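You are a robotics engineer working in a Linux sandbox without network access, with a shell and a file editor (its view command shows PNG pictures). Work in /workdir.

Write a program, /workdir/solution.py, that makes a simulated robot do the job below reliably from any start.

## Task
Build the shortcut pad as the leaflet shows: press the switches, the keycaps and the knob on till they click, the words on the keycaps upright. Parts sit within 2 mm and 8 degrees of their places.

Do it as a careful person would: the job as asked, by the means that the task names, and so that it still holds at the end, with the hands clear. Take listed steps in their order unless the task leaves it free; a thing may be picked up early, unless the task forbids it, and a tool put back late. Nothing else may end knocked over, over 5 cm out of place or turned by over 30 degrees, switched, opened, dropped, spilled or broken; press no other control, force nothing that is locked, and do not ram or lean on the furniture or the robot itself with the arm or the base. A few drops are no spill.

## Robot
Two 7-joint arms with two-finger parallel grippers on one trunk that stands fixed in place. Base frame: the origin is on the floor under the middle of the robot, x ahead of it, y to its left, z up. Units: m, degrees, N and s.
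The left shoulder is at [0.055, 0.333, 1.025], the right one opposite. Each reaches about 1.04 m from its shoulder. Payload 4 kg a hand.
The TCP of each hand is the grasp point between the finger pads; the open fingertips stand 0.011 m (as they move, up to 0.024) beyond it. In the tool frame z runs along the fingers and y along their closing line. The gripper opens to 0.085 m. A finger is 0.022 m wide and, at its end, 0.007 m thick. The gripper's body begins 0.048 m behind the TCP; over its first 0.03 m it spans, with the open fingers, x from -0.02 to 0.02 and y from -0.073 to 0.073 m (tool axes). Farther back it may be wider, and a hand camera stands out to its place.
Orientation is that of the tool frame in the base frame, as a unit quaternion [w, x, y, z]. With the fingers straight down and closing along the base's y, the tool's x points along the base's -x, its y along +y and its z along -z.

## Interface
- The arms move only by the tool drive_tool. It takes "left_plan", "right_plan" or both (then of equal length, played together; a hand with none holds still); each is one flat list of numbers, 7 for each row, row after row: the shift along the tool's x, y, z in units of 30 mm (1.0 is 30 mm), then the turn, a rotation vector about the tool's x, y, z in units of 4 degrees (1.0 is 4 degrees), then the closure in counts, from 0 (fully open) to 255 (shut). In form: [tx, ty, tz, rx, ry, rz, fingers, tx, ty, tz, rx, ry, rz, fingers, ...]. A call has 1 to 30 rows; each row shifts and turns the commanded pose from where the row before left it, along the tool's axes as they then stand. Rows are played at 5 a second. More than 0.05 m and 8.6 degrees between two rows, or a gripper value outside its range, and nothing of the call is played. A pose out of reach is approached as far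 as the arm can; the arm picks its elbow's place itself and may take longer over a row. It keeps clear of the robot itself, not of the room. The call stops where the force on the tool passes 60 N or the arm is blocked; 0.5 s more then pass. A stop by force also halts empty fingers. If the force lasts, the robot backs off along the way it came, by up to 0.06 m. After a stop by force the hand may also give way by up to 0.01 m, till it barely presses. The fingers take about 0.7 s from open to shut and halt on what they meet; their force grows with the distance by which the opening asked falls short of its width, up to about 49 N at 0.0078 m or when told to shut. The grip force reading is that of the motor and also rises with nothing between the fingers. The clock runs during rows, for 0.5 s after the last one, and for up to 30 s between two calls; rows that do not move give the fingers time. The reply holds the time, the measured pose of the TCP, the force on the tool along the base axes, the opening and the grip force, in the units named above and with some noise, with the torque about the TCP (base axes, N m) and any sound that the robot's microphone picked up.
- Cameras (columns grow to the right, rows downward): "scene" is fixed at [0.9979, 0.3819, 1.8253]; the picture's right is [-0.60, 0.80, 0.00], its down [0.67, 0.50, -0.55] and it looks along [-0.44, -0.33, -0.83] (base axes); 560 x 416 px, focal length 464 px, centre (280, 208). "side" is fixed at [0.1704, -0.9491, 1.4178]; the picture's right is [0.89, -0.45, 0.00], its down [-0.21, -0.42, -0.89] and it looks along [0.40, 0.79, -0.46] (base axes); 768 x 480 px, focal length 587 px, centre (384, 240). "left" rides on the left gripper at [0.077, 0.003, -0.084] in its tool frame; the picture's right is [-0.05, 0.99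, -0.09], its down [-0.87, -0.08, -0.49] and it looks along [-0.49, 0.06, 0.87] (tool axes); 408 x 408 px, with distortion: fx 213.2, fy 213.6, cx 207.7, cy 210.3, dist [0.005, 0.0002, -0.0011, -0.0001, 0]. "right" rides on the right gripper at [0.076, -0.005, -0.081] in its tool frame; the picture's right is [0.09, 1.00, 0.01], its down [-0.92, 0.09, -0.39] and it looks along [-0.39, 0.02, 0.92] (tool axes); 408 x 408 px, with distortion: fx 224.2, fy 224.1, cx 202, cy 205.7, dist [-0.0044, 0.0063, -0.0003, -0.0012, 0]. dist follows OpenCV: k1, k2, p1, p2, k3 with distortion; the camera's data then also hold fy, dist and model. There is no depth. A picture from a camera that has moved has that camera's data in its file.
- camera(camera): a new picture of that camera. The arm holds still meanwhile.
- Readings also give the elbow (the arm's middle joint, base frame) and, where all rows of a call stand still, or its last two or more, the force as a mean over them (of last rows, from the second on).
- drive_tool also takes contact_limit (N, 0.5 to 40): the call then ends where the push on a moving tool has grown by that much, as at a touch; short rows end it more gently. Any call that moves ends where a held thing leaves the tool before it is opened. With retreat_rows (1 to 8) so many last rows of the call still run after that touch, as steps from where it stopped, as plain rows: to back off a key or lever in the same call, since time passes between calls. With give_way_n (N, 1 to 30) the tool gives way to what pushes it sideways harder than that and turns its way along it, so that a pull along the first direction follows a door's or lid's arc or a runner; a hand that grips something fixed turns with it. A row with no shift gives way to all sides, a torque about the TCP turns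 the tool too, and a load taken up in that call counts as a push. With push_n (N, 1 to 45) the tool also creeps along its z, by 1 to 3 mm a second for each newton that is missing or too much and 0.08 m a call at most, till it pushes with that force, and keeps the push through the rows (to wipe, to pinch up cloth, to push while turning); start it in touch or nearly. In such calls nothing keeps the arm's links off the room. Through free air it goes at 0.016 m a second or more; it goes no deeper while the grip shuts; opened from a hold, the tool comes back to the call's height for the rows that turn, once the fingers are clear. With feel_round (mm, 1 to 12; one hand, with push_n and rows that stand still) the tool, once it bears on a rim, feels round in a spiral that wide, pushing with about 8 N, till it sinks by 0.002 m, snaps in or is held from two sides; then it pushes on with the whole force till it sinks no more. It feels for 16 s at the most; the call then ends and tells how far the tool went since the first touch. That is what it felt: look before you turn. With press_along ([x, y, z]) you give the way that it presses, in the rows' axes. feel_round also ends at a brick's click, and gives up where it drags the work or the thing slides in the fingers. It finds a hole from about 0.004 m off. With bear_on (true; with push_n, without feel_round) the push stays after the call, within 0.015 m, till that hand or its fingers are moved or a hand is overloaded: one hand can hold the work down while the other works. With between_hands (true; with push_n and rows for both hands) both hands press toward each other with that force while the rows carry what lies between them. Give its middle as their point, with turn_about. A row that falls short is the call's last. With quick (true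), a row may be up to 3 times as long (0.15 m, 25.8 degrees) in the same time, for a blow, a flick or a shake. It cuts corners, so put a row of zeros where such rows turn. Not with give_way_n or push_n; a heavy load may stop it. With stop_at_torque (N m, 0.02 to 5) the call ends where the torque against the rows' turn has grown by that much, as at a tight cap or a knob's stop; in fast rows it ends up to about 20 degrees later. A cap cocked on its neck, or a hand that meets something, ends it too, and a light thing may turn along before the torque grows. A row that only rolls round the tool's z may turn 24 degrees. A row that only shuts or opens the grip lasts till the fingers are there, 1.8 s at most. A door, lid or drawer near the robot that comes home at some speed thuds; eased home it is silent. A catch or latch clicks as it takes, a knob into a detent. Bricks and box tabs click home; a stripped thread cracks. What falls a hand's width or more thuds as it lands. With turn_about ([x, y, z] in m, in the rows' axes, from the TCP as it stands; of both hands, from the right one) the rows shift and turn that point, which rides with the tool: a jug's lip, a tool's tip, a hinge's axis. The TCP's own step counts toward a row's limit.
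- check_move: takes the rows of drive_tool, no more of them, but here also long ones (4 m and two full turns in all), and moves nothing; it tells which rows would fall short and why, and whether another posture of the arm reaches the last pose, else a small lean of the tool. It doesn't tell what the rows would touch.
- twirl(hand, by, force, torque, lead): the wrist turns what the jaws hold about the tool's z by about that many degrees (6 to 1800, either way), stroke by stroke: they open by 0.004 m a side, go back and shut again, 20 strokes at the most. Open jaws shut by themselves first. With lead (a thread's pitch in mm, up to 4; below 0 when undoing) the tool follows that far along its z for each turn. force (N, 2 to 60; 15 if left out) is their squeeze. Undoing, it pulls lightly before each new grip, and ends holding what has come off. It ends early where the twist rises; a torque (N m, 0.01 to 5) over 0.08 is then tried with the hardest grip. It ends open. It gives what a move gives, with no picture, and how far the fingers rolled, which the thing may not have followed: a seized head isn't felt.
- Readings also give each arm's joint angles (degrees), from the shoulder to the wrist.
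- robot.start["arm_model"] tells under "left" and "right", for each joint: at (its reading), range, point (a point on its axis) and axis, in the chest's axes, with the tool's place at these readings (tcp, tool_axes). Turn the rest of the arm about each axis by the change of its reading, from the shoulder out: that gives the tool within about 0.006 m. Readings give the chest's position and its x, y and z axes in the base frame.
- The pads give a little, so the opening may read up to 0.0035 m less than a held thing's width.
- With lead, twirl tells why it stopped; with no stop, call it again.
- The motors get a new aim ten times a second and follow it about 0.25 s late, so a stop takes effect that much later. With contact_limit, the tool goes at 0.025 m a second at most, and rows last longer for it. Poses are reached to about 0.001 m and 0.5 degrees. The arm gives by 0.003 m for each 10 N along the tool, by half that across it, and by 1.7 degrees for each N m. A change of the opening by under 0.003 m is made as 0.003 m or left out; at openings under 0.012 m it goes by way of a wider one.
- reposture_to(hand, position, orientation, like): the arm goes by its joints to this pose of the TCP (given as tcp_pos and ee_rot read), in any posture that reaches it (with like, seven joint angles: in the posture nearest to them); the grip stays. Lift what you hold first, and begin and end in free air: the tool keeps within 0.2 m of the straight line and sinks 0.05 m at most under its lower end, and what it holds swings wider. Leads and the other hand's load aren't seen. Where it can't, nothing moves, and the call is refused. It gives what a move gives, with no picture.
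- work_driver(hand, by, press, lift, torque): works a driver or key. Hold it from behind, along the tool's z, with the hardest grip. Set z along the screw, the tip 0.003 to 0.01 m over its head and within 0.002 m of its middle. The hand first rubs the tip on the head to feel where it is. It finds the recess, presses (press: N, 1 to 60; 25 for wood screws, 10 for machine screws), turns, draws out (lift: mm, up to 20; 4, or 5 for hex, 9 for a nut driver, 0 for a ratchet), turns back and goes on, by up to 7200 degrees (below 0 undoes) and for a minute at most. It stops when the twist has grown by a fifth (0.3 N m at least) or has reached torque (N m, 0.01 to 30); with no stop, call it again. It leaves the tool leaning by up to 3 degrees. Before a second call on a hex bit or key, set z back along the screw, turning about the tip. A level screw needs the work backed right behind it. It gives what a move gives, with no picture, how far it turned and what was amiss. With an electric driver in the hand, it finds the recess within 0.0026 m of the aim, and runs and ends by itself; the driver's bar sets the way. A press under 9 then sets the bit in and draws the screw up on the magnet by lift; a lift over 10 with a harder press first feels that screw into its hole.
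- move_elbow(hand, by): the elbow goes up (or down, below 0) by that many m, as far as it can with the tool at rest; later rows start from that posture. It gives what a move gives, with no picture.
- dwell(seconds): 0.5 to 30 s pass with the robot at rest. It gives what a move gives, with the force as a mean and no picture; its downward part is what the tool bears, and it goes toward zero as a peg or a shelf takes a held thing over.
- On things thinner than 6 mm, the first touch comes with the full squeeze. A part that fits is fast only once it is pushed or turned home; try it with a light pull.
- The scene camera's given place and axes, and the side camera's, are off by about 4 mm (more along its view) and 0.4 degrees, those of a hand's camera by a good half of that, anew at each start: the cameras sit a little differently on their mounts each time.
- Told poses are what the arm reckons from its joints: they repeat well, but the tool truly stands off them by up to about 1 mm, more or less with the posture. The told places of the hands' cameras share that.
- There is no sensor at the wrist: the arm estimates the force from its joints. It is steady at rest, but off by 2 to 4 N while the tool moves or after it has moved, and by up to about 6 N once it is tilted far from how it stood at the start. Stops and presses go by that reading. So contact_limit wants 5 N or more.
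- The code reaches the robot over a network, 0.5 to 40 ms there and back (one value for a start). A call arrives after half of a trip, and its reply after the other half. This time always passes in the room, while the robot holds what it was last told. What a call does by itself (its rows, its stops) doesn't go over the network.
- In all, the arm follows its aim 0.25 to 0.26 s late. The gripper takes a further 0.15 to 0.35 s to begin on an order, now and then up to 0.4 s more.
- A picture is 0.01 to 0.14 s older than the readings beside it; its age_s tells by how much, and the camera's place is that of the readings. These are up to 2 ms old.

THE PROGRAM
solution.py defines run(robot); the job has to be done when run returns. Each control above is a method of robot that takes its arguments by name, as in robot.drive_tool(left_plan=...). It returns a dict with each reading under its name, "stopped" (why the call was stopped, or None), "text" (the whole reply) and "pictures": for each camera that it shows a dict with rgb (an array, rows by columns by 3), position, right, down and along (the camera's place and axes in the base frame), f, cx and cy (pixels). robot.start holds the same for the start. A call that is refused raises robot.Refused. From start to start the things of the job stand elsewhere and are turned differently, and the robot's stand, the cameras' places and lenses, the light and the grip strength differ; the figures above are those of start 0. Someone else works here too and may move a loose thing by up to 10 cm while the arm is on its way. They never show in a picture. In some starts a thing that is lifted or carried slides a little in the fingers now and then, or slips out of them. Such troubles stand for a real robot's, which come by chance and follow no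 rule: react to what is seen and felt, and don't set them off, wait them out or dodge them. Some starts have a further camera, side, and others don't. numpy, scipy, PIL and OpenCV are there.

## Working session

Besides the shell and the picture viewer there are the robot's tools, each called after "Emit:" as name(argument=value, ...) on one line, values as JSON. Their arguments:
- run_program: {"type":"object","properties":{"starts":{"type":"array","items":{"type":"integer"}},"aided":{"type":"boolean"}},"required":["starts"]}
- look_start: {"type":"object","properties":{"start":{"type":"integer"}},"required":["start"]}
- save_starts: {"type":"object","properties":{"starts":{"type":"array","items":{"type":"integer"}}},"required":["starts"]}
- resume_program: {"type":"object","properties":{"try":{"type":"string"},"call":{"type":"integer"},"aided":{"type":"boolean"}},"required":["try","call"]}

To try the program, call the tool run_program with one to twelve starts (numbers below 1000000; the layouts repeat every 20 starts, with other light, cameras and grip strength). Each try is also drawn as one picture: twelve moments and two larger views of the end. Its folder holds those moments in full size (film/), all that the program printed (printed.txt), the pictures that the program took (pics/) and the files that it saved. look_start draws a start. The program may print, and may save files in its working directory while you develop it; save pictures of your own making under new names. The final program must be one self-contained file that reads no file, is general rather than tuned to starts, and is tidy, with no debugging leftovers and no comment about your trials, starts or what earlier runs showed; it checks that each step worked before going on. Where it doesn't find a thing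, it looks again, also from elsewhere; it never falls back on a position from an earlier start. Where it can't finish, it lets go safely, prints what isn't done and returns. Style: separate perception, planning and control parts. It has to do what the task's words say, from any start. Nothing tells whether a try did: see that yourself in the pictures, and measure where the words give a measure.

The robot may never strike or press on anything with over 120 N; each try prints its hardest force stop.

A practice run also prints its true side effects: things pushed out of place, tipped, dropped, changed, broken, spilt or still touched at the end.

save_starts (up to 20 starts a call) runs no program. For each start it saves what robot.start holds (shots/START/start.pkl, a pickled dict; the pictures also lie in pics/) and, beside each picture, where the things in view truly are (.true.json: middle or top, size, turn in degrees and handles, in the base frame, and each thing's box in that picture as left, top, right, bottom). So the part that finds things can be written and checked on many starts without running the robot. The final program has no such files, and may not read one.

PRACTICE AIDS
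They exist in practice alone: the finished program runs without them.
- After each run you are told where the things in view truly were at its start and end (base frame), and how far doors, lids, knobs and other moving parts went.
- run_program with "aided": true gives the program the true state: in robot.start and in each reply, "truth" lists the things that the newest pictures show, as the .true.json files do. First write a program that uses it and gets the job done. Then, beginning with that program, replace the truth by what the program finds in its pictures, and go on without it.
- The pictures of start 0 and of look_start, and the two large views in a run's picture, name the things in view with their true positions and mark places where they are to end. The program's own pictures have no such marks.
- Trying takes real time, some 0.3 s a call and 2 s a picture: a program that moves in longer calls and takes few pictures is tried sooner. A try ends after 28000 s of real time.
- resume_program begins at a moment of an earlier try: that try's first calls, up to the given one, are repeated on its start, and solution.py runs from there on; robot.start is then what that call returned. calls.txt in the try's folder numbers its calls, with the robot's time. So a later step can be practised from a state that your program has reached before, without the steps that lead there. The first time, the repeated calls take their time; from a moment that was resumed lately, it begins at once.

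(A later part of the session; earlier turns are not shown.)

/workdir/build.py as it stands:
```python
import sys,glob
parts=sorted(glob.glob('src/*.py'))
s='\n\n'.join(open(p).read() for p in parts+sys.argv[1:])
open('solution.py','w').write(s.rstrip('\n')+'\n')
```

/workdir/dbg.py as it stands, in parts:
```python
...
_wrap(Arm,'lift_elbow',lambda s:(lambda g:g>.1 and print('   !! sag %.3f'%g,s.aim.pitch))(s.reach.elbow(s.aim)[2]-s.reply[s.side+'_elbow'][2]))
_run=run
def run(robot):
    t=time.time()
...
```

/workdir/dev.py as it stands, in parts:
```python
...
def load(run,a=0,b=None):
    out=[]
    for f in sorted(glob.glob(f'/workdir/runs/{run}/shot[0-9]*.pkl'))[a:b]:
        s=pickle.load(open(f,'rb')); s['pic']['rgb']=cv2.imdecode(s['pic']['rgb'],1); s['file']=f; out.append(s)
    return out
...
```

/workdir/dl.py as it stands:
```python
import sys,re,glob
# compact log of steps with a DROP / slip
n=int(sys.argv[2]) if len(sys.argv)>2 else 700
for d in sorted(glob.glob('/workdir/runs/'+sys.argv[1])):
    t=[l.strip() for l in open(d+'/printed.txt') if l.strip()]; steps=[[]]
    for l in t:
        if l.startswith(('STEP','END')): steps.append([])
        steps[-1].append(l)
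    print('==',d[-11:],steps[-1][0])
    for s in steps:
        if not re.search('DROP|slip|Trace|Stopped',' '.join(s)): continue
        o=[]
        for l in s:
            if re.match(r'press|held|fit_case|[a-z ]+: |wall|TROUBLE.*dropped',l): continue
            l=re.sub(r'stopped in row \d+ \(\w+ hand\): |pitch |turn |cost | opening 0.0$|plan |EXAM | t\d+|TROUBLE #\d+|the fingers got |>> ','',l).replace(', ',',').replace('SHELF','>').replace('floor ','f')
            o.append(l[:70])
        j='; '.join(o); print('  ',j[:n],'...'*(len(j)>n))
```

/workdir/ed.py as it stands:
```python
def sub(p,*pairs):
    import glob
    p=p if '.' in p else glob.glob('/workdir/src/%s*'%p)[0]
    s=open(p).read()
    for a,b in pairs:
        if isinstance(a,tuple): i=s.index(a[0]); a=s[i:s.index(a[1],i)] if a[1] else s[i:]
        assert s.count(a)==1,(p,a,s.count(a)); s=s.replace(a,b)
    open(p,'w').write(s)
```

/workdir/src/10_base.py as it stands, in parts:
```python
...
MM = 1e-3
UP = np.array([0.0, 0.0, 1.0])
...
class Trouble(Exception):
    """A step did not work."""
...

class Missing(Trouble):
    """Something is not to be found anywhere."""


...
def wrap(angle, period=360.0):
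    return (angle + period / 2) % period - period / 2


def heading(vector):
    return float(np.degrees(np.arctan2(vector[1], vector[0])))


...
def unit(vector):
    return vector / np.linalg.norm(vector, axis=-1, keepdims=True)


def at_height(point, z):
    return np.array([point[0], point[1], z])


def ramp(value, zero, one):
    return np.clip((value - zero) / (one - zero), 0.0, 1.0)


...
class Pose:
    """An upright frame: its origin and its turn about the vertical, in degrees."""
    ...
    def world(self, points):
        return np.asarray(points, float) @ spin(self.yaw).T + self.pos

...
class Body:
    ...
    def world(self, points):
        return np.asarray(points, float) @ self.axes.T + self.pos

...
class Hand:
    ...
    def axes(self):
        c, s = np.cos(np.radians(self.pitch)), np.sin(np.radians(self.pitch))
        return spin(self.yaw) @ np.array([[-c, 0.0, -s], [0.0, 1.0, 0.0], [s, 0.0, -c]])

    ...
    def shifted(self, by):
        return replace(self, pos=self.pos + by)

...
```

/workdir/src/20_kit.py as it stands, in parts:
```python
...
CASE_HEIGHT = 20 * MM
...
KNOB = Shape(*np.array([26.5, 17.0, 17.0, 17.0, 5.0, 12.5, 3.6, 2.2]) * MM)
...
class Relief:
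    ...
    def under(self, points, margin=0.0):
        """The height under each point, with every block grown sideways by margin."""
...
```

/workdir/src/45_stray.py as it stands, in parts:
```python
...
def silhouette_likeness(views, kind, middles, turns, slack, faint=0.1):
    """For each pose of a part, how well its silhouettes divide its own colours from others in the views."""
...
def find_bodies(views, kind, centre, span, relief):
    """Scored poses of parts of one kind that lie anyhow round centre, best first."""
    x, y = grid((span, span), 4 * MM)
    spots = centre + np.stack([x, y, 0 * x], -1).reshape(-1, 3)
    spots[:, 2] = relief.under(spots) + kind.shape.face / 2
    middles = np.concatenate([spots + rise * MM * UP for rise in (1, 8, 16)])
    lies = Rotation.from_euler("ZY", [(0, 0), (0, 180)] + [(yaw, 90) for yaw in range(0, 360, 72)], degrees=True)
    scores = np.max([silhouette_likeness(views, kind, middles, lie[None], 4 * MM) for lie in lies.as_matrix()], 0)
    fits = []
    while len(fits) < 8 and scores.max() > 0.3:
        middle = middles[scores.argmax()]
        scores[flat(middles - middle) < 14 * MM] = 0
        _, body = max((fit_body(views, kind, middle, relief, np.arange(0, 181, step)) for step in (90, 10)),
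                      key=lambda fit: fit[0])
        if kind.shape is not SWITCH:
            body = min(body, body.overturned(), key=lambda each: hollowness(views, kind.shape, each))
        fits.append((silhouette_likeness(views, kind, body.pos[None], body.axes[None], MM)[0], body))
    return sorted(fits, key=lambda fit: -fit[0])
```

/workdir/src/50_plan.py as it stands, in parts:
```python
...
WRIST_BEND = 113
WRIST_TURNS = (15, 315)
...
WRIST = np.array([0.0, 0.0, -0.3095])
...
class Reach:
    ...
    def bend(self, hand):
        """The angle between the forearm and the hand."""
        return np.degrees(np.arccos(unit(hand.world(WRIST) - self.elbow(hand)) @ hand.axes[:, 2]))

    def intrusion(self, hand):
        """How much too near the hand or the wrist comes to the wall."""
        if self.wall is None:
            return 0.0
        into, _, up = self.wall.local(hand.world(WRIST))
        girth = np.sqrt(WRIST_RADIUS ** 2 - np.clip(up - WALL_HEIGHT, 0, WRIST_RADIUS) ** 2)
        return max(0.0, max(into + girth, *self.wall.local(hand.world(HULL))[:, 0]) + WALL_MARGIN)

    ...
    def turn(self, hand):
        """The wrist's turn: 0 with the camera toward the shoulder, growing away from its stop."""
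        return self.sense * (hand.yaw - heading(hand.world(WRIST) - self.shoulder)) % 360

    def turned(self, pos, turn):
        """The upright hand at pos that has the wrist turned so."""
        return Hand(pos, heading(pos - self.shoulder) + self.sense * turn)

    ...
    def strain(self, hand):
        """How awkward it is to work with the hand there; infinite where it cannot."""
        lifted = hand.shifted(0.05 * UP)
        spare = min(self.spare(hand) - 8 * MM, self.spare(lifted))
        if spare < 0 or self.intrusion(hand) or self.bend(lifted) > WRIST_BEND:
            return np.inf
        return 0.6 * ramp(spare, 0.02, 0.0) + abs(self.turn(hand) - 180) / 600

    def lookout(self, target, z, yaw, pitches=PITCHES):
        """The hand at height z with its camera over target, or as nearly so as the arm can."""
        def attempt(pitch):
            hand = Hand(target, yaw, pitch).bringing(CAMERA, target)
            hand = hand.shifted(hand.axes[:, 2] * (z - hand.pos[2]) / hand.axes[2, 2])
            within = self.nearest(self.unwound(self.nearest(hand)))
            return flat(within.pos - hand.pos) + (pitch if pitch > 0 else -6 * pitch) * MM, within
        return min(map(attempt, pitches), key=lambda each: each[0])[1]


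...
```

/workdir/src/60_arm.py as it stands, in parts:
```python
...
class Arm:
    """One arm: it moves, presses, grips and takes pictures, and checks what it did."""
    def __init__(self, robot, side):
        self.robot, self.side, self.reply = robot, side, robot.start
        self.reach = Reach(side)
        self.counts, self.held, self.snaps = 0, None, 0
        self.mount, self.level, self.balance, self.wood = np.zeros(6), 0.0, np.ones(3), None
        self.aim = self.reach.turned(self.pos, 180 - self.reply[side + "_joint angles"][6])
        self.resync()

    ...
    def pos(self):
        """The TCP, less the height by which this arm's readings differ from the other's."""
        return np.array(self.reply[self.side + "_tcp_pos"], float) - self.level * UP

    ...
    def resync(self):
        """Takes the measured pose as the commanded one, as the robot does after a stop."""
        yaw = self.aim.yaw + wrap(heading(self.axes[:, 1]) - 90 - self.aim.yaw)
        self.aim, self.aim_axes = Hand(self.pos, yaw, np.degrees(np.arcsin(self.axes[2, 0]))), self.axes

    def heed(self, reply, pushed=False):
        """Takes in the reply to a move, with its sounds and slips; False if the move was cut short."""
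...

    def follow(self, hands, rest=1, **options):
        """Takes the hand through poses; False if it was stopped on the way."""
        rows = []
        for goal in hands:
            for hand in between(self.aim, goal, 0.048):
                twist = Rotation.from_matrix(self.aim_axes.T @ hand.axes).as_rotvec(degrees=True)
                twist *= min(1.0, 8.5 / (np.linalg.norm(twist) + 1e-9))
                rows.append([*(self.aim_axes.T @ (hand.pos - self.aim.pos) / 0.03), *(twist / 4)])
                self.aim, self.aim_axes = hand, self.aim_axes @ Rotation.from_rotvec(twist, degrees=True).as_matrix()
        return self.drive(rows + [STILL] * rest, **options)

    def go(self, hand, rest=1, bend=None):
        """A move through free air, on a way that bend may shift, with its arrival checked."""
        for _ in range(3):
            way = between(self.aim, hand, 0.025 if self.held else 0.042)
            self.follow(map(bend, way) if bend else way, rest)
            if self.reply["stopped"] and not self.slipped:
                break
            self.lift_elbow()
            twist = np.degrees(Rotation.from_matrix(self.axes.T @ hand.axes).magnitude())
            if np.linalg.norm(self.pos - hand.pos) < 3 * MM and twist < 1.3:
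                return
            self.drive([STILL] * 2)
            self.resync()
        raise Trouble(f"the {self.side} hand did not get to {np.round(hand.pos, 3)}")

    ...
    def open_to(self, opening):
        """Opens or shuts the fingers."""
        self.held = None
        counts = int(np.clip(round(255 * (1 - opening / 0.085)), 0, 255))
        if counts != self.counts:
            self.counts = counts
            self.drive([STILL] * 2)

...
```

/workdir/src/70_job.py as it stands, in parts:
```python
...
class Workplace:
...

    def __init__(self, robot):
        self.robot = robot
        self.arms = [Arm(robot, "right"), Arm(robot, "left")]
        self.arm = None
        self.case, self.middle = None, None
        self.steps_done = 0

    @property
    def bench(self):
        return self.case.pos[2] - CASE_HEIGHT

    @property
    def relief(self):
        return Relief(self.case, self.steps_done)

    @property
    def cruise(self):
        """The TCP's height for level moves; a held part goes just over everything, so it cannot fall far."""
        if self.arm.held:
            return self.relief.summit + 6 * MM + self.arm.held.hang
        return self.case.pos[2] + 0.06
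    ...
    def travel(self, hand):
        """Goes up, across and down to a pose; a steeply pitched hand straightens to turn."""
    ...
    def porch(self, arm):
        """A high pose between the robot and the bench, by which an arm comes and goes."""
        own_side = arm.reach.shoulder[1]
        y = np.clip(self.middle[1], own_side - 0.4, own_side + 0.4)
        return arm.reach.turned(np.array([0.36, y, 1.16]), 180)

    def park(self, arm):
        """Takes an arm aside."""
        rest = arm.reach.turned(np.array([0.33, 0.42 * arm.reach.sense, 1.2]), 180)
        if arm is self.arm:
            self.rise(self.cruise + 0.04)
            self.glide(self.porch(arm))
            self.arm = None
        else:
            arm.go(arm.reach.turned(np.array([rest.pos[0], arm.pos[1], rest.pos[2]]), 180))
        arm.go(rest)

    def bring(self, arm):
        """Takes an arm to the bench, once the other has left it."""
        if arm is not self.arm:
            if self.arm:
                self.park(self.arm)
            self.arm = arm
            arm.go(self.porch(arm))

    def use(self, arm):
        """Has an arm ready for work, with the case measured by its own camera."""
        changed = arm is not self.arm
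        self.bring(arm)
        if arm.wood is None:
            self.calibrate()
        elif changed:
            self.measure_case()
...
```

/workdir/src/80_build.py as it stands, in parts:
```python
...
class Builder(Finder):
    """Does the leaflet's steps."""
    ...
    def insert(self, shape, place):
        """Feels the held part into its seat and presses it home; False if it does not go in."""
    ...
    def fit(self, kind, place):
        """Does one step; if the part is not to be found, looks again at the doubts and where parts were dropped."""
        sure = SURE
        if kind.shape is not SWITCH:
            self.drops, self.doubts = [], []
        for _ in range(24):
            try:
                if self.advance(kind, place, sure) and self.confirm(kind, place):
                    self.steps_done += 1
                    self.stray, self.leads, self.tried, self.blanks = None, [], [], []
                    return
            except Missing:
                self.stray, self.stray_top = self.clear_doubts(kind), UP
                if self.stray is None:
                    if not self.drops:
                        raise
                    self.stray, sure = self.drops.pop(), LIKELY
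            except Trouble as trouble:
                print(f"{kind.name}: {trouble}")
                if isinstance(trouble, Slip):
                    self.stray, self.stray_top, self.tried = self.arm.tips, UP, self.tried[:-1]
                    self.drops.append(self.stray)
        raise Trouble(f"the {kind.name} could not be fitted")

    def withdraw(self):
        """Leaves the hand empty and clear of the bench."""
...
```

```bash
cd /workdir; grep -v '^$' runs/027_start63/printed.txt | cut -c1-170 | head -24; echo ...; grep -v '^$' runs/027_start63/printed.txt | tail -3 | cut -c1-200; echo; awk '/STEP green/,/END/' runs/027_start61/printed.txt | grep -v '^$' | cut -c1-120 | head -40
```

```text
STEP switch #1 t22
     >> t34 right hand out of reach, approached as far as the arm can: row 12 (row 12: joint 1 at its end (1 is at the shoulder); short by 0.004 m and 2.0 degrees)
   !! sag 0.113 0.12593497459765676
     >> t37 right hand out of reach, approached as far as the arm can: row 1 (row 1: joint 1 at its end (1 is at the shoulder); short by 0.003 m and 2.0 degrees)
     >> t40 right hand out of reach, approached as far as the arm can: row 1 (row 1: joint 1 at its end (1 is at the shoulder); short by 0.003 m and 1.0 degrees)
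  TROUBLE #2 t41 the right hand did not get to [ 0.68  -0.138  0.936]
switch: the right hand did not get to [ 0.68  -0.138  0.936]
     >> t57 right hand out of reach, approached as far as the arm can: row 12 (row 12: joint 1 at its end (1 is at the shoulder); short by 0.004 m and 3.0 degrees)
   !! sag 0.100 0.23821508778246092
     >> t59 right hand out of reach, approached as far as the arm can: row 1 (row 1: joint 1 at its end (1 is at the shoulder); short by 0.004 m and 2.0 degrees)
   !! sag 0.101 -0.3398942969053031
     >> t62 right hand out of reach, approached as far as the arm can: row 1 (row 1: joint 1 at its end (1 is at the shoulder); short by 0.004 m and 2.0 degrees)
   !! sag 0.101 -0.34043113090344423
  TROUBLE #4 t64 the right hand did not get to [ 0.68  -0.138  0.936]
switch: the right hand did not get to [ 0.68  -0.138  0.936]
     >> t79 right hand out of reach, approached as far as the arm can: row 12 (row 12: joint 1 at its end (1 is at the shoulder); short by 0.004 m and 3.0 degrees)
   !! sag 0.109 -0.10630063400052804
     >> t82 right hand out of reach, approached as far as the arm can: row 1 (row 1: joint 1 at its end (1 is at the shoulder); short by 0.003 m and 2.0 degrees)
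   !! sag 0.103 0.0036705049631795797
     >> t84 right hand out of reach, approached as far as the arm can: row 1 (row 1: joint 1 at its end (1 is at the shoulder); short by 0.003 m and 2.0 degrees)
  TROUBLE #6 t86 the right hand did not get to [ 0.68  -0.138  0.935]
switch: the right hand did not get to [ 0.68  -0.138  0.935]
     >> t102 right hand out of reach, approached as far as the arm can: row 12 (row 12: joint 1 at its end (1 is at the shoulder); short by 0.004 m and 2.0 degrees)
   !! sag 0.113 -0.10252323619049791
...
  TROUBLE #31 t441 the right hand did not get to [ 0.648 -0.137  0.976]
The hand could not be withdrawn: the right hand did not get to [ 0.648 -0.137  0.976].
END pics 32 real 485 

STEP green keycap #101 t599
   plan L pitch 0 turn 90 seat floor 4.5 cost 0.7+0.0
     held [ 4.2 27.8] 0.0204
   DROP at [-305, -2, 28] opening 0.0
  TROUBLE #101 t621 dropped
green keycap: dropped
     >> t626 left hand out of reach, approached as far as the arm can: row 13 (row 13: joint 6, 7 at its end (1 is at th
     !! joints [51.0, 78.4, 116.6, 83.8, -80.4, 117.6, -175.5] [0.3309, 0.0181, 1.1041]
   !! sag 0.272 0.31801440903243317
     !! joints [51.0, 78.5, 116.5, 84.1, -80.3, 117.4, -175.3] [0.3311, 0.0181, 1.103]
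     >> t628 left hand out of reach, approached as far as the arm can: row 1 (row 1: joint 6, 7 at its end (1 is at the 
     !! joints [51.1, 78.5, 116.6, 84.3, -80.2, 117.4, -175.0] [0.3309, 0.017, 1.1028]
   !! sag 0.274 0.2081882500542338
     !! joints [51.1, 78.5, 116.6, 84.3, -80.2, 117.4, -175.1] [0.3309, 0.017, 1.1028]
     >> t631 left hand out of reach, approached as far as the arm can: row 1 (row 1: joint 6, 7 at its end (1 is at the 
     !! joints [51.1, 78.4, 116.5, 84.3, -80.2, 117.4, -175.6] [0.3309, 0.017, 1.1028]
   !! sag 0.274 0.2095898421826116
     !! joints [51.1, 78.4, 116.6, 84.3, -80.2, 117.4, -175.6] [0.3309, 0.017, 1.1028]
  TROUBLE #101 t633 the left hand did not get to [0.601 0.001 0.934]
green keycap: the left hand did not get to [0.601 0.001 0.934]
     >> t633 left hand out of reach, approached as far as the arm can: row 1 (row 1: joint 6, 7 at its end (1 is at the 
     !! joints [51.2, 78.4, 116.6, 84.5, -80.1, 117.4, -175.4] [0.3311, 0.017, 1.1041]
   !! sag 0.274 0.2095898421826116
     !! joints [51.1, 78.4, 116.6, 84.5, -80.1, 117.4, -175.4] [0.3311, 0.017, 1.1041]
     >> t636 left hand out of reach, approached as far as the arm can: row 1 (row 1: joint 6, 7 at its end (1 is at the 
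     !! joints [51.4, 78.5, 116.6, 85.4, -80.2, 117.1, -175.3] [0.33, 0.016, 1.103]
   !! sag 0.275 0.017514748848728848
     !! joints [51.4, 78.5, 116.6, 85.4, -80.2, 117.1, -175.3] [0.33, 0.016, 1.103]
     >> t638 left hand out of reach, approached as far as the arm can: row 1 (row 1: joint 6, 7 at its end (1 is at the 
     !! joints [51.4, 78.5, 116.7, 85.7, -80.1, 117.1, -175.1] [0.329, 0.0162, 1.103]
   !! sag 0.276 0.017777638475762463
     !! joints [51.4, 78.5, 116.7, 85.6, -80.1, 117.1, -175.1] [0.329, 0.0162, 1.103]
  TROUBLE #101 t640 the left hand did not get to [0.601 0.001 0.934]
green keycap: the left hand did not get to [0.601 0.001 0.934]
     >> t641 left hand out of reach, approached as far as the arm can: row 1 (row 1: joint 6, 7 at its end (1 is at the 
     !! joints [51.5, 78.5, 116.7, 85.9, -80.0, 117.1, -175.4] [0.329, 0.0162, 1.103]
   !! sag 0.276 0.02120855858414847
     !! joints [51.4, 78.5, 116.7, 85.8, -80.0, 117.1, -175.4] [0.329, 0.0162, 1.103]
     >> t643 left hand out of reach, approached as far as the arm can: row 1 (row 1: joint 6, 7 at its end (1 is at the 
     !! joints [51.5, 78.5, 116.7, 85.8, -80.0, 117.1, -175.4] [0.329, 0.0162, 1.103]
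```

```bash
cd /workdir; python3 -c "
import pickle,glob
for d in sorted(glob.glob('shots/*'),key=lambda d:(int(d[6:])%20,int(d[6:]))):
    s=pickle.load(open(d+'/start.pkl','rb')); print(d[6:],[round(x) for x in s['left_joint angles']],[round(x) for x in s['right_joint angles']],[round(x,2) for x in s['left_tcp_pos']+s['right_tcp_pos']])
for side in ('left','right'):
    m=s['arm_model'][side]; print(m if side=='right' else [j['range'] for j in m['joints']] if 'joints' in m else m.keys())
" | sed 's/, /,/g' | cut -c1-1500; head -5 runs/027_start63/calls.txt | cut -c1-200
```

```text
0 [-57,27,-103,87,26,98,137] [40,14,-2,68,0,98,139] [0.37,0.27,1.14,0.37,-0.06,1.17]
1 [30,3,-1,77,0,101,149] [32,7,-4,76,0,98,145] [0.34,0.16,1.19,0.36,-0.12,1.17]
700001 [-9,8,-30,89,4,84,158] [-22,16,-57,79,13,92,146] [0.4,0.22,1.1,0.41,-0.2,1.14]
2 [-52,23,-95,85,24,96,139] [18,21,-21,69,8,91,143] [0.38,0.25,1.14,0.45,-0.1,1.12]
700022 [-52,25,-98,84,25,100,138] [-6,25,41,74,-16,87,-135] [0.38,0.26,1.15,0.47,-0.57,1.07]
3 [25,36,-12,41,7,103,147] [41,23,76,77,-22,96,-149] [0.54,0.06,1.13,0.46,-0.38,1.13]
700043 [36,13,-5,66,1,101,139] [112,-31,60,87,28,108,133] [0.37,0.07,1.19,0.35,-0.3,1.18]
4 [34,8,-3,76,0,96,144] [-25,15,-59,84,13,88,147] [0.36,0.11,1.16,0.41,-0.21,1.11]
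700064 [6,19,-31,79,10,84,143] [32,4,0,77,0,99,147] [0.44,0.13,1.08,0.35,-0.14,1.18]
5 [-27,9,-52,80,7,94,157] [-16,23,26,63,-10,96,-141] [0.4,0.23,1.15,0.47,-0.57,1.13]
700085 [61,23,89,87,-23,92,-153] [13,21,-26,77,9,84,142] [0.44,0.32,1.11,0.45,-0.11,1.08]
6 [32,10,-7,69,1,100,142] [52,-2,23,80,1,103,152] [0.36,0.1,1.19,0.32,-0.19,1.2]
700106 [11,19,-26,69,8,94,145] [29,0,0,76,0,104,151] [0.44,0.12,1.14,0.33,-0.18,1.21]
7 [28,-1,0,80,0,101,152] [12,19,-25,73,8,89,144] [0.32,0.19,1.2,0.44,-0.12,1.11]
700127 [-44,25,-90,86,25,94,136] [37,11,-2,74,0,96,141] [0.4,0.24,1.12,0.37,-0.08,1.16]
8 [-7,18,-44,83,12,84,144] [32,5,-1,74,0,102,147] [0.43,0.16,1.09,0.35,-0.14,1.2]
700148 [-10,12,-37,85,7,86,153] [-23,15,-58,80,13,91,146] [0.41,0.2,1.11,0.41,-0.2,1.13]
9 [32,14,-12,72,3,95,137] [123,-38,74,84,38,104,139] [0.37,0.06,1.15,0.43,-0.33,1.13]
10 [12,21,-27,78,9,83,142] [31,2,-1,80,0,98,149] [0.45,0.11,1.07,0.34,-0.16,1.18]
11 [16,21,-23,68,8,93,143] [130,-21,87,79,21,101,141] [0.45,0.1,1.13,0.4,-0.23,1.18]
12 [33,30,-12,44,6,106,138] [-12,-1,6,80,0,102,-162] [0.46,0.02,1.17,0.34,-0.42,1.2]
13 [-28,18,-66,82,17,91,142] [-17,10,-42,85,6,88,156] [0.41,0.2,1.12,0.4,-0.22,1.12]
14 [32,12,-10,69,2,98,139] [110,-26,64,81,24,109,140] [0.37,0.08,1.17,0.35,-0.3,1.2]
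15 [35,33,-12,39,7,109,137] [116,-34,77,89,34,98,144] [0.46,-0.01,1.17,0.42,-0.35,1.12]
16 [28,-1,0,82,0,98,152] [-27,5,12,81,-1,95,-141] [0.33,0.18,1.18,0.34,-0.54,1.16]
17 [0,8,-21,85,3,88,159] [-4,19,-43,79,12,88,142] [0.41,0.21,1.12,0.43,-0.15,1.1]
18 [3,11,-23,77,4,93,155] [32,5,-1,75,0,100,147] [0.42,0.19,1.14,0.35,-0.14,1.19]
19 [35,10,-3,76,0,95,142] [-19,14,-52,78,11,93,148] [0.36,0.1,1.16,0.41,-0.2,1.14]
dict_keys(['at','range','point','axis','slides','tcp','tool_axes'])
{'at': [-18.7,14.16,-51.67,78.32,11.09,92.66,148.46],'range': [[-175.0,175.0],[-126.0,126.0],[-175.0,175.0],[2.0,145.0],[-175.0,175.0],[-117.0,117.0],[-175.0,175.0]],'point': [[0.06,-0.33,-0.1284],[0.0583,-0.3351,0.0],[0.105,-0.3576,0.204],[0.1504,-0.3688,0.4092],[0.3244,-0.2545,0.4204],[0.4145,-0.199,0.4254],[0.4146,-0.1987,0.258]],'axis': [[0.0,0.0,1.0],[0.3206,0.9472,0.0],[-0.2317,0.0784,-0.9696],[-0.5216,0.8313,0.1919],[-0.851,-0.523,-0.0477],[-0.5236,0.852,-0.0002],[-0.0012,-0.0005,1.0]],'slides': [False,False,False,False,False,False,False],'tcp': [0.4148,-0.1987,0.1159],'tool_axes': [[-1.0,-0.0006,-0.0012],[-0.0006,1.0,0.0005],[0.0012,0.0005,-1.0]]}
1 5.4 s drive_tool
2 6.5 s drive_tool
3 8.4 s drive_tool
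4 12.8 s drive_tool
5 14.3 s drive_tool
```

```bash
cd /workdir && grep -n -A9 'def strain' src_bak_018/50_plan.py src_bak_020/50_plan.py src_bak_022/50_plan.py | grep -i 'if \|turn' | cut -c1-200; grep -n WRIST_TURNS src/*.py | cut -c1-160; grep -h 'joint.*at its end' runs/02[0-6]*/printed.txt | sed 's/.*(row [0-9]*: //; s/at its end.*//' | sort | uniq -c; grep -n 'sag\|plan' runs/027_start61/printed.txt | head -12 | cut -c1-90
```

```text
src_bak_018/50_plan.py-97-        if spare < 0 or self.intrusion(hand) or not WRIST_TURNS[0] <= self.turn(hand) <= WRIST_TURNS[1]:
src_bak_018/50_plan.py-98-            return np.inf
src_bak_018/50_plan.py-99-        return 0.6 * ramp(spare, 0.02, 0.0) + abs(self.turn(hand) - 180) / 600
src_bak_020/50_plan.py-117-        if spare < 0 or self.intrusion(hand) or not WRIST_TURNS[0] <= self.turn(hand) <= WRIST_TURNS[1]:
src_bak_020/50_plan.py-118-            return np.inf
src_bak_020/50_plan.py-119-        return 0.6 * ramp(spare, 0.02, 0.0) + abs(self.turn(hand) - 180) / 600
src_bak_022/50_plan.py-134-        lifted, turn = hand.shifted(0.05 * UP), self.turn(hand)
src_bak_022/50_plan.py-136-        if spare < 0 or turn != np.clip(turn, *WRIST_TURNS) or self.intrusion(hand) or self.bend(lifted) > WRIST_BEND:
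src_bak_022/50_plan.py-137-            return np.inf
src_bak_022/50_plan.py-138-        return 0.6 * ramp(spare, 0.02, 0.0) + abs(turn - 180) / 600
src/50_plan.py:6:WRIST_TURNS = (15, 315)
src/50_plan.py:139:        turn = np.clip(self.turn(hand), WRIST_TURNS[0] - 8, WRIST_TURNS[1] + 8)
src/70_job.py:119:                self.arm.go(self.arm.reach.turned(self.porch(self.arm).pos, WRIST_TURNS[0]))
     36 joint 6 
6:   plan R pitch 8 turn 270 seat floor 4.5 cost 0.4+0.0
11:   plan R pitch 8 turn 270 seat floor 4.5 cost 0.3+0.0
16:   plan R pitch 8 turn 270 seat floor 4.5 cost 0.3+0.0
20:   plan R pitch 8 turn 270 seat floor 4.5 cost 0.3+0.0
25:   plan R pitch -8 turn 180 seat floor 4.5 cost 0.7+4.1
31:   plan L pitch 12 turn 225 SHELF floor 21.1 cost 10.7+0.0
35:   plan L pitch -24 turn 225 SHELF end 42 floor 21.2 cost 7.8+0.0
39:   plan L pitch 8 turn 180 seat floor 20.0 cost 0.6+0.0
47:   plan R pitch -16 turn 180 seat floor 4.5 cost 1.2+0.0
48:   plan R pitch -16 turn 180 seat floor 4.5 cost 1.2+0.0
55:   plan R pitch 24 turn 45 SHELF end -35 floor 6.5 cost 4.6+5.2
59:   plan R pitch 8 turn 270 seat floor 20.0 cost 0.6+0.0
```

```bash
cd /workdir && cat > /tmp/e5.py <<'EOF'
import sys; sys.path.insert(0,'/workdir')
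from ed import sub
sub('10',('''class Missing(Trouble):''','''class Stuck(Trouble):
    """A hand has not got to where it was sent."""


class Missing(Trouble):'''))
sub('50',
(('        lifted = hand.shifted(0.05 * UP)\n','    def lookout'),'''        lifted, turn = hand.shifted(0.05 * UP), self.turn(hand)
        spare = min(self.spare(hand) - 8 * MM, self.spare(lifted))
        wrist_can = WRIST_TURNS[0] <= turn <= WRIST_TURNS[1] and self.bend(lifted) <= WRIST_BEND
        if spare < 0 or self.intrusion(hand) or not wrist_can:
            return np.inf
        return 0.6 * ramp(spare, 0.02, 0.0) + abs(turn - 180) / 600

    def posture(self, hand):
        """The joint angles at which the arm holds an upright hand with its elbow up and untwisted."""
        wrist, elbow = hand.world(WRIST), self.elbow(hand)
        ahead = unit(at_height(wrist - self.shoulder, 0))
        upper, fore = (heading([link[2], link @ ahead]) for link in (elbow - self.shoulder, wrist - elbow))
        return np.array([-self.sense * heading(ahead), upper, 0, fore - upper, 0, 180 - fore, 180 - self.turn(hand)])

'''))
sub('60',
('''        self.aim = self.reach.turned(self.pos, 180 - self.reply[side + "_joint angles"][6])
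''',''),
('''    @property
    def tips(self):''','''    @property
    def joints(self):
        return np.array(self.reply[self.side + "_joint angles"], float)

    @property
    def tips(self):'''),
('''        yaw = self.aim.yaw + wrap(heading(self.axes[:, 1]) - 90 - self.aim.yaw)
''','''        wound = self.reach.turned(self.pos, 180 - self.joints[6]).yaw
        yaw = wound + wrap(heading(self.axes[:, 1]) - 90 - wound)
'''),
('''    def follow(self, hands''','''    def untwist(self, hand):
        """Takes the arm by its joints to its plain posture for a hand high in the air, unless it is near that."""
        like = self.reach.posture(hand)
        if abs(self.joints - like).max() > 20:
            x, y, z, w = Rotation.from_matrix(hand.axes).as_quat().tolist()
            self.heed(self.robot.reposture_to(hand=self.side, position=(hand.pos + self.level * UP).tolist(),
                                              orientation=[w, x, y, z], like=like.tolist()))
            self.resync()

    def follow(self, hands'''),
('raise Trouble(f"the {self.side} hand did not get','raise Stuck(f"the {self.side} hand did not get'))
sub('70',
("        arm.go(rest)\n","        arm.go(rest)\n        arm.untwist(rest)\n"),
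("            arm.go(self.porch(arm))\n",'''            arm.go(self.porch(arm))
            arm.untwist(self.porch(arm))

    def free_arm(self):
        """Takes an arm that is stuck with its upper arm twisted up and out to the porch."""
        if abs(self.arm.joints[2]) > 45:
            self.arm.follow([self.arm.aim.shifted(0.1 * UP)])
            self.arm.untwist(self.porch(self.arm))
'''))
sub('80',("""                    self.drops.append(self.stray)
""","""                    self.drops.append(self.stray)
                elif isinstance(trouble, Stuck):
                    self.free_arm()
"""))
sub('dbg.py',("_run=run\n","""_u=Arm.untwist
def _untwist(s,h):
    j=s.joints; t=s.reply['time']; _u(s,h)
    if s.reply['time']>t: print('   untwist',s.side[0],j.round().astype(int).tolist(),s.joints.round().astype(int).tolist(),'off %.0f'%abs(s.joints-s.reach.posture(h)).max(),'%.1fmm'%(np.linalg.norm(s.pos-h.pos)/MM),s.reply['stopped'] or '')
Arm.untwist=_untwist
_run=run
"""))
EOF
python3 /tmp/e5.py; cat > e9.py <<'EOF'
def run(robot):
    b=Builder(robot)
    try:
        for a in b.arms: b.park(a); a.open_to(0.0)
        for y in (0.15,-0.2):
          for a in b.arms:
            b.case=Pose(np.array([0.62,y,0.885]),-90); b.middle=b.case.pos
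            b.bring(a); b.travel(a.reach.lookout(b.case.pos,0.96,180)); print(' at',a.side[0],a.joints.round().astype(int).tolist(),round(a.aim.yaw))
    except Exception: print(traceback.format_exc())
    print('\n'*3000)
EOF
python3 build.py dbg.py e9.py; grep -n 'yaw' src/70_job.py | grep -n 180 | cut -c1-140
```

```text
6:189:            self.case.yaw = wrap(self.case.yaw + 90, 180) - 90
```

Emit:
run_program(starts=[63,9,700085], aided=true)

```text
start 63: the program ran to its end; ended at 71 s after 29 calls; force stops 0; side effects: none; picture: runs/028_start63/film.png
truly, at the start (base frame, m): shortcut pad case middle [0.63, -0.137, 0.875], turned -92.0 degrees; key switch middle [0.648, -0.351, 0.872], turned -150.0 degrees; key switch middle [0.639, -0.387, 0.872], turned 34.0 degrees; key switch middle [0.589, -0.43, 0.872], turned -5.0 degrees; key switch middle [0.613, -0.321, 0.872], turned 80.0 degrees; key switch middle [0.589, -0.366, 0.872], turned 48.0 degrees; key switch middle [0.543, -0.398, 0.872], turned -145.0 degrees; blue keycap middle [0.726, 0.174, 0.869], turned -29.0 degrees; green keycap middle [0.661, 0.127, 0.869], turned 46.0 degrees; yellow keycap middle [0.674, 0.082, 0.869], turned 32.0 degrees; white keycap middle [0.714, 0.122, 0.869], turned -67.0 degrees; red keycap middle [0.671, 0.183, 0.869], turned 5.0 degrees; purple keycap middle [0.724, 0.089, 0.869], turned 107.0 degrees; volume knob middle [0.671, 0.015, 0.872], turned -144.0 degrees; switch tray middle [0.612, -0.369, 0.875], turned -123.0 degrees; rechargeable battery middle [0.719, -0.397, 0.884], turned -97.0 degrees
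truly, at the end (base frame, m): shortcut pad case middle [0.63, -0.137, 0.875], turned -92.0 degrees; key switch middle [0.648, -0.351, 0.872], turned -150.0 degrees; key switch middle [0.639, -0.387, 0.872], turned 34.0 degrees; key switch middle [0.589, -0.43, 0.872], turned -5.0 degrees; key switch middle [0.613, -0.321, 0.872], turned 80.0 degrees; key switch middle [0.589, -0.366, 0.872], turned 48.0 degrees; key switch middle [0.543, -0.398, 0.872], turned -145.0 degrees; blue keycap middle [0.726, 0.174, 0.869], turned -29.0 degrees; green keycap middle [0.661, 0.127, 0.869], turned 46.0 degrees; yellow keycap middle [0.674, 0.082, 0.869], turned 32.0 degrees; white keycap middle [0.714, 0.122, 0.869], turned -67.0 degrees; red keycap middle [0.671, 0.183, 0.869], turned 5.0 degrees; purple keycap middle [0.724, 0.089, 0.869], turned 107.0 degrees; volume knob middle [0.671, 0.015, 0.872], turned -144.0 degrees; switch tray middle [0.612, -0.369, 0.875], turned -123.0 degrees; rechargeable battery middle [0.719, -0.397, 0.884], turned -97.0 degrees

start 9: the program ran to its end; ended at 77 s after 35 calls; force stops 0; side effects: none; picture: runs/028_start9/film.png
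truly, at the start (base frame, m): shortcut pad case middle [0.502, -0.108, 0.866], turned -81.0 degrees; key switch middle [0.563, -0.243, 0.863], turned 77.0 degrees; key switch middle [0.542, -0.31, 0.863], turned 28.0 degrees; key switch middle [0.536, -0.37, 0.863], turned 173.0 degrees; key switch middle [0.498, -0.249, 0.863], turned 90.0 degrees; key switch middle [0.506, -0.307, 0.863], turned 91.0 degrees; key switch middle [0.497, -0.344, 0.863], turned 29.0 degrees; blue keycap middle [0.56, 0.23, 0.86], turned -158.0 degrees; green keycap middle [0.509, 0.159, 0.86], turned 6.0 degrees; yellow keycap middle [0.568, 0.113, 0.86], turned -33.0 degrees; white keycap middle [0.505, 0.118, 0.86], turned 171.0 degrees; red keycap middle [0.509, 0.206, 0.86], turned 109.0 degrees; purple keycap middle [0.55, 0.188, 0.86], turned 16.0 degrees; volume knob middle [0.567, 0.052, 0.863], turned 28.0 degrees; switch tray middle [0.531, -0.306, 0.865], turned -86.0 degrees; rechargeable battery middle [0.638, -0.332, 0.875], turned -41.0 degrees
truly, at the end (base frame, m): shortcut pad case middle [0.502, -0.108, 0.866], turned -81.0 degrees; key switch middle [0.563, -0.243, 0.863], turned 77.0 degrees; key switch middle [0.542, -0.31, 0.863], turned 28.0 degrees; key switch middle [0.536, -0.37, 0.863], turned 173.0 degrees; key switch middle [0.498, -0.249, 0.863], turned 90.0 degrees; key switch middle [0.506, -0.307, 0.863], turned 91.0 degrees; key switch middle [0.497, -0.344, 0.863], turned 29.0 degrees; blue keycap middle [0.56, 0.23, 0.86], turned -158.0 degrees; green keycap middle [0.509, 0.159, 0.86], turned 6.0 degrees; yellow keycap middle [0.568, 0.113, 0.86], turned -33.0 degrees; white keycap middle [0.505, 0.118, 0.86], turned 171.0 degrees; red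 keycap middle [0.509, 0.206, 0.86], turned 109.0 degrees; purple keycap middle [0.55, 0.188, 0.86], turned 16.0 degrees; volume knob middle [0.567, 0.052, 0.863], turned 28.0 degrees; switch tray middle [0.531, -0.306, 0.865], turned -86.0 degrees; rechargeable battery middle [0.638, -0.332, 0.875], turned -41.0 degrees

start 700085: the program ran to its end; ended at 69 s after 28 calls; force stops 0; side effects: none; picture: runs/028_start700085/film.png
truly, at the start (base frame, m): shortcut pad case middle [0.68, 0.149, 0.873], turned -81.0 degrees; key switch middle [0.714, -0.014, 0.87], turned -130.0 degrees; key switch middle [0.686, -0.066, 0.87], turned 179.0 degrees; key switch middle [0.693, -0.115, 0.87], turned 57.0 degrees; key switch middle [0.658, -0.041, 0.87], turned 84.0 degrees; key switch middle [0.656, -0.098, 0.87], turned 109.0 degrees; key switch middle [0.657, -0.146, 0.87], turned -75.0 degrees; blue keycap middle [0.576, 0.461, 0.866], turned 131.0 degrees; green keycap middle [0.598, 0.428, 0.866], turned -100.0 degrees; yellow keycap middle [0.656, 0.382, 0.866], turned -31.0 degrees; white keycap middle [0.679, 0.415, 0.866], turned 94.0 degrees; red keycap middle [0.608, 0.333, 0.866], turned -18.0 degrees; purple keycap middle [0.665, 0.467, 0.866], turned -60.0 degrees; volume knob middle [0.631, 0.294, 0.869], turned -103.0 degrees; switch tray middle [0.679, -0.073, 0.873], turned -86.0 degrees; keycap tray middle [0.641, 0.386, 0.871], turned -80.0 degrees
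truly, at the end (base frame, m): shortcut pad case middle [0.68, 0.149, 0.873], turned -81.0 degrees; key switch middle [0.714, -0.014, 0.87], turned -130.0 degrees; key switch middle [0.686, -0.066, 0.87], turned 179.0 degrees; key switch middle [0.693, -0.115, 0.87], turned 57.0 degrees; key switch middle [0.658, -0.041, 0.87], turned 84.0 degrees; key switch middle [0.656, -0.098, 0.87], turned 109.0 degrees; key switch middle [0.657, -0.146, 0.87], turned -75.0 degrees; blue keycap middle [0.576, 0.461, 0.866], turned 131.0 degrees; green keycap middle [0.598, 0.428, 0.866], turned -100.0 degrees; yellow keycap middle [0.656, 0.382, 0.866], turned -31.0 degrees; white keycap middle [0.679, 0.415, 0.866], turned 94.0 degrees; red keycap middle [0.608, 0.333, 0.866], turned -18.0 degrees; purple keycap middle [0.665, 0.467, 0.866], turned -60.0 degrees; volume knob middle [0.631, 0.294, 0.869], turned -103.0 degrees; switch tray middle [0.679, -0.073, 0.873], turned -86.0 degrees; shortcut pad leaflet middle [0.719, -0.407, 0.996], turned -86.0 degrees
```

```bash
cd /workdir; for s in 63 9 700085; do echo == $s; grep -v '^ *$' runs/028_start$s/printed.txt | sed 's/, /,/g' | cut -c1-150; done
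```

```text
== 63
   untwist r [86,-29,60,83,26,110,-39] [-13,-4,5,82,0,102,0] off 5 0.5mm 
   untwist r [37,31,-36,48,18,105,-11] [52,28,-1,49,0,103,0] off 1 0.3mm 
 at r [46,61,9,21,-8,98,-43] -180
   untwist r [15,-5,30,82,3,102,-3] [-12,-4,6,82,0,102,0] off 7 0.7mm 
   untwist l [10,6,-24,80,3,95,-3] [31,5,0,80,0,95,0] off 0 0.2mm 
 at l [25,32,7,80,-4,69,-17] 180
   untwist l [8,-4,24,82,2,102,-2] [-20,-3,-1,81,0,102,0] off 1 0.5mm 
 at r [10,30,-8,82,5,68,-19] -180
   untwist l [37,31,-36,49,18,105,-11] [53,28,-1,49,0,103,0] off 1 0.5mm 
 at l [53,61,11,22,-4,92,-48] 180
== 9
   untwist r [56,-11,59,83,10,102,-13] [-14,-3,4,81,0,102,0] off 4 0.5mm 
   untwist l [19,-5,34,82,3,102,-3] [-14,-4,5,82,0,102,0] off 5 0.5mm 
   untwist r [38,31,-35,48,18,105,-11] [52,28,-3,49,2,104,-1] off 3 0.6mm 
 at r [46,61,9,22,-8,97,-43] -180
   untwist r [14,-4,30,82,2,102,-3] [-19,-3,-1,81,0,102,0] off 1 0.2mm 
   untwist l [12,6,-21,80,2,95,-2] [28,5,-4,80,0,95,0] off 4 0.6mm 
 at l [25,32,7,80,-4,69,-18] 180
   untwist l [8,-4,24,82,2,102,-2] [-11,-4,6,82,1,102,0] off 7 0.6mm 
   untwist r [2,3,-22,83,1,94,-1] [15,2,-8,84,0,94,0] off 8 0.5mm 
 at r [13,30,-2,83,1,67,-16] -180
   untwist l [40,30,-30,48,15,104,-9] [52,28,-3,49,2,103,-1] off 3 0.6mm 
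 at l [53,60,11,23,-4,91,-48] 180
== 700085
   untwist l [83,-26,62,82,24,109,-34] [-12,-3,6,82,0,102,0] off 7 0.3mm 
 at r [44,61,-4,21,3,98,-45] -180
   untwist r [2,-4,19,82,1,102,-1] [-14,-3,4,81,0,102,0] off 4 0.5mm 
   untwist l [8,6,-26,80,3,95,-3] [27,5,-4,80,0,95,0] off 4 0.4mm 
 at l [24,32,7,80,-4,69,-17] 180
   untwist l [8,-4,24,82,2,102,-2] [-13,-3,6,81,0,102,0] off 6 0.8mm 
 at r [6,31,-15,82,8,68,-22] -180
   untwist l [37,31,-36,48,18,105,-11] [52,27,-2,49,1,103,0] off 2 0.8mm 
 at l [53,61,10,22,-3,92,-48] 180
```

```bash
cd /workdir && python3 dl.py '027*67' 1100 | tail -1; for s in 59 62 65; do python3 dl.py "027*$s" 600 | tail -1; done; sed -n '24,62p' runs/027_start61/printed.txt | grep -v 'press\|held\|^switch' | tr -s ' ' | tr '\n' ';' | cut -c1-1500
```

```text
   STEP knob #154; L 0 180 seat f4.5 0.1+0.0; t1032 heard: thud,thud,thud; DROP at [61,-1,30]; #160 0.70 [-44,-18,26] 97 0.68 [-38,39,20] 90; #165 0.74 [-53,-19,30] 88 0.68 [-57,-17,32] 79; L -35 225 > end 42 f37.6 3.9+0.0; grip 0.0 of 30.9 high -0.2/5.0;  no good grip; #171 0.60 [-46,1,30] 72; #176 0.77 [-68,-13,32] 64 0.75 [-68,-16,34] 90; #181; #186 0.68 [-46,-1,18] 90; #191 0.64 [-40,23,30] 95; #196 0.68 [-26,39,11] 95 0.65 [-65,38,13] 90; #201 0.64 [-5,38,15] 90 0.64 [-17,39,17] 86; #206; nothing at [0.5   0.334 0.887] #207; survey left False;  the knob is not to be found; #220; #226 0.68 [-39,38,19] 90 0.64 [-42,-1,16] 79; #231 0.65 [-38,37,12] 87 0.63 [-38,37,14] 89; #236; #241 0.66 [-2,23,28] 102 0.65 [-7,2,16] 81; R -35 270 > end 42 f34.5 3.8+0.0; #248 0.69 [-56,-4,28] 77 0.66 [-7,36,13] 82; #253; L 0 225 > f20.1 12.8+4.0; #260 0.65 [-7,3,15] 90 0.64 [-2,37,13] 86; #265 0.67 [-2,23,29] 101 0.63 [-5,0,19] 87; R -35 270 > end 42 f35.7 3.8+0.0; #272 0.71 [-56,-3,28] 79 0.68 [-8,3,17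] 90; #277 0.62 [-40,0,11] 11 0.61 [-43,-1,15] 62; #282 0.65 [-4,1,14] 69 0.64 [-41,-1,20] 56; L 0 2 ...
   STEP knob #86; L 8 270 seat f4.5 0.3+0.0; DROP at [-122,-18,31]; #92 0.80 [-161,-56,-9] 0 0.75 [-158,-52,-6] 74; #97 0.82 [-164,-62,-2] 89 0.81 [-164,-62,-1] 89; L -35 270 > end 42 f5.9 4.1+1.2; #103 0.87 [56,33,10] 8 0.71 [16,-5,20] 40; L 8 270 seat f20.0 0.3+0.0; All the parts are pressed on. 
   STEP knob #68; L 0 270 seat f4.5 0.1+0.0; DROP at [14,6,37]; #74 0.96 [0,5,21] 55 0.65 [-53,-5,27] 14; L 12 135 > end -35 f26.1 3.0+0.0; #80 0.88 [56,33,10] 8 0.74 [-46,-15,25] 95; L 0 270 seat f20.0 0.1+0.0; All the parts are pressed on. 
   STEP knob #119; L 8 270 seat f4.5 0.3+0.0; DROP at [-9,-6,37]; t806 the held thing left the tool; #125 0.78 [-9,-5,21] 55 0.65 [-58,-13,32] 39; L 0 225 > end 42 f26.2 3.4+0.0; #131 0.89 [55,33,9] 6 0.71 [-45,-5,29] 40; L 8 270 seat f20.0 0.3+0.0; All the parts are pressed on. 
STEP switch #24 t177; plan R pitch -8 turn 180 seat floor 4.5 cost 0.7+4.1; DROP at [15, -27, 25] opening 0.0; TROUBLE #24 t199 dropped; EXAM #30 0.89 [32, -21, 9] 96 0.71 [-50, 18, 10] 64; plan L pitch 12 turn 225 SHELF floor 21.1 cost 10.7+0.0; fit_case #36 [647.7, 20.2, 869.5, -67.4, -1.2, 0.4, 0.8, 0.2, -0.1, 0.1] [1. 1. 1. 1. 1. 1.]; EXAM #42 0.89 [32, -21, 9] 96 0.71 [-13, 20, 11] 73; plan L pitch -24 turn 225 SHELF end 42 floor 21.2 cost 7.8+0.0; EXAM #48 1.03 [53, 29, 8] 0 0.70 [-13, 20, 10] 65; plan L pitch 8 turn 180 seat floor 20.0 cost 0.6+0.0; >> t334 heard: snap;STEP switch #52 t340; plan R pitch -16 turn 180 seat floor 4.5 cost 1.2+0.0; plan R pitch -16 turn 180 seat floor 4.5 cost 1.2+0.0; DROP at [200, -60, 28] opening 0.0; TROUBLE #54 t373 dropped; EXAM #60 0.99 [152, 17, -4] 93 0.97 [152, 17, -4] 94; EXAM #65 1.01 [153, 16, -5] 73 1.01 [153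, 16, -4] 75; plan R pitch 24 turn 45 SHELF end -35 floor 6.5 cost 4.6+5.2; EXAM #71 1.04 [56, 33, 8] 0 0.66 [-13, 20, 10] 74; plan R pitch 8 turn 270 seat floor 20.0 cost 0.6+0.0;
```

```bash
cd /workdir && cat > /tmp/e6.py <<'EOF'
import sys; sys.path.insert(0,'/workdir')
from ed import sub
sub('45',("""        fits.append((silhouette_likeness(views, kind, body.pos[None], body.axes[None], MM)[0], body))
""","""        score = silhouette_likeness(views, kind, body.pos[None], body.axes[None], MM)
        if kind.shape is KNOB:
            # The pad's own greys and whites easily pass for the knob.
            score -= 0.1 * ramp(relief.under(body.pos[None], 2 * MM) - relief.case.pos[2], -CASE_HEIGHT, CASE_HEIGHT)
        fits.append((score[0], body))
"""))
EOF
python3 /tmp/e6.py; python3 t_r.py 027_65:125:-9,-5 027_67:165:-53,-19; python3 build.py dbg.py
```

```text
027_65:125:-9,-5 0.72 tilt 54 L 0 > 42 turn 225 cost 3.3+0.0 open 33 lee 5.0 t 3.2 2.2
027_67:165:-53,-19 0.60 tilt 81 L -24 > 42 turn 225 cost 7.5+0.0 open 34 lee 3.0 t 3.2 2.1
```

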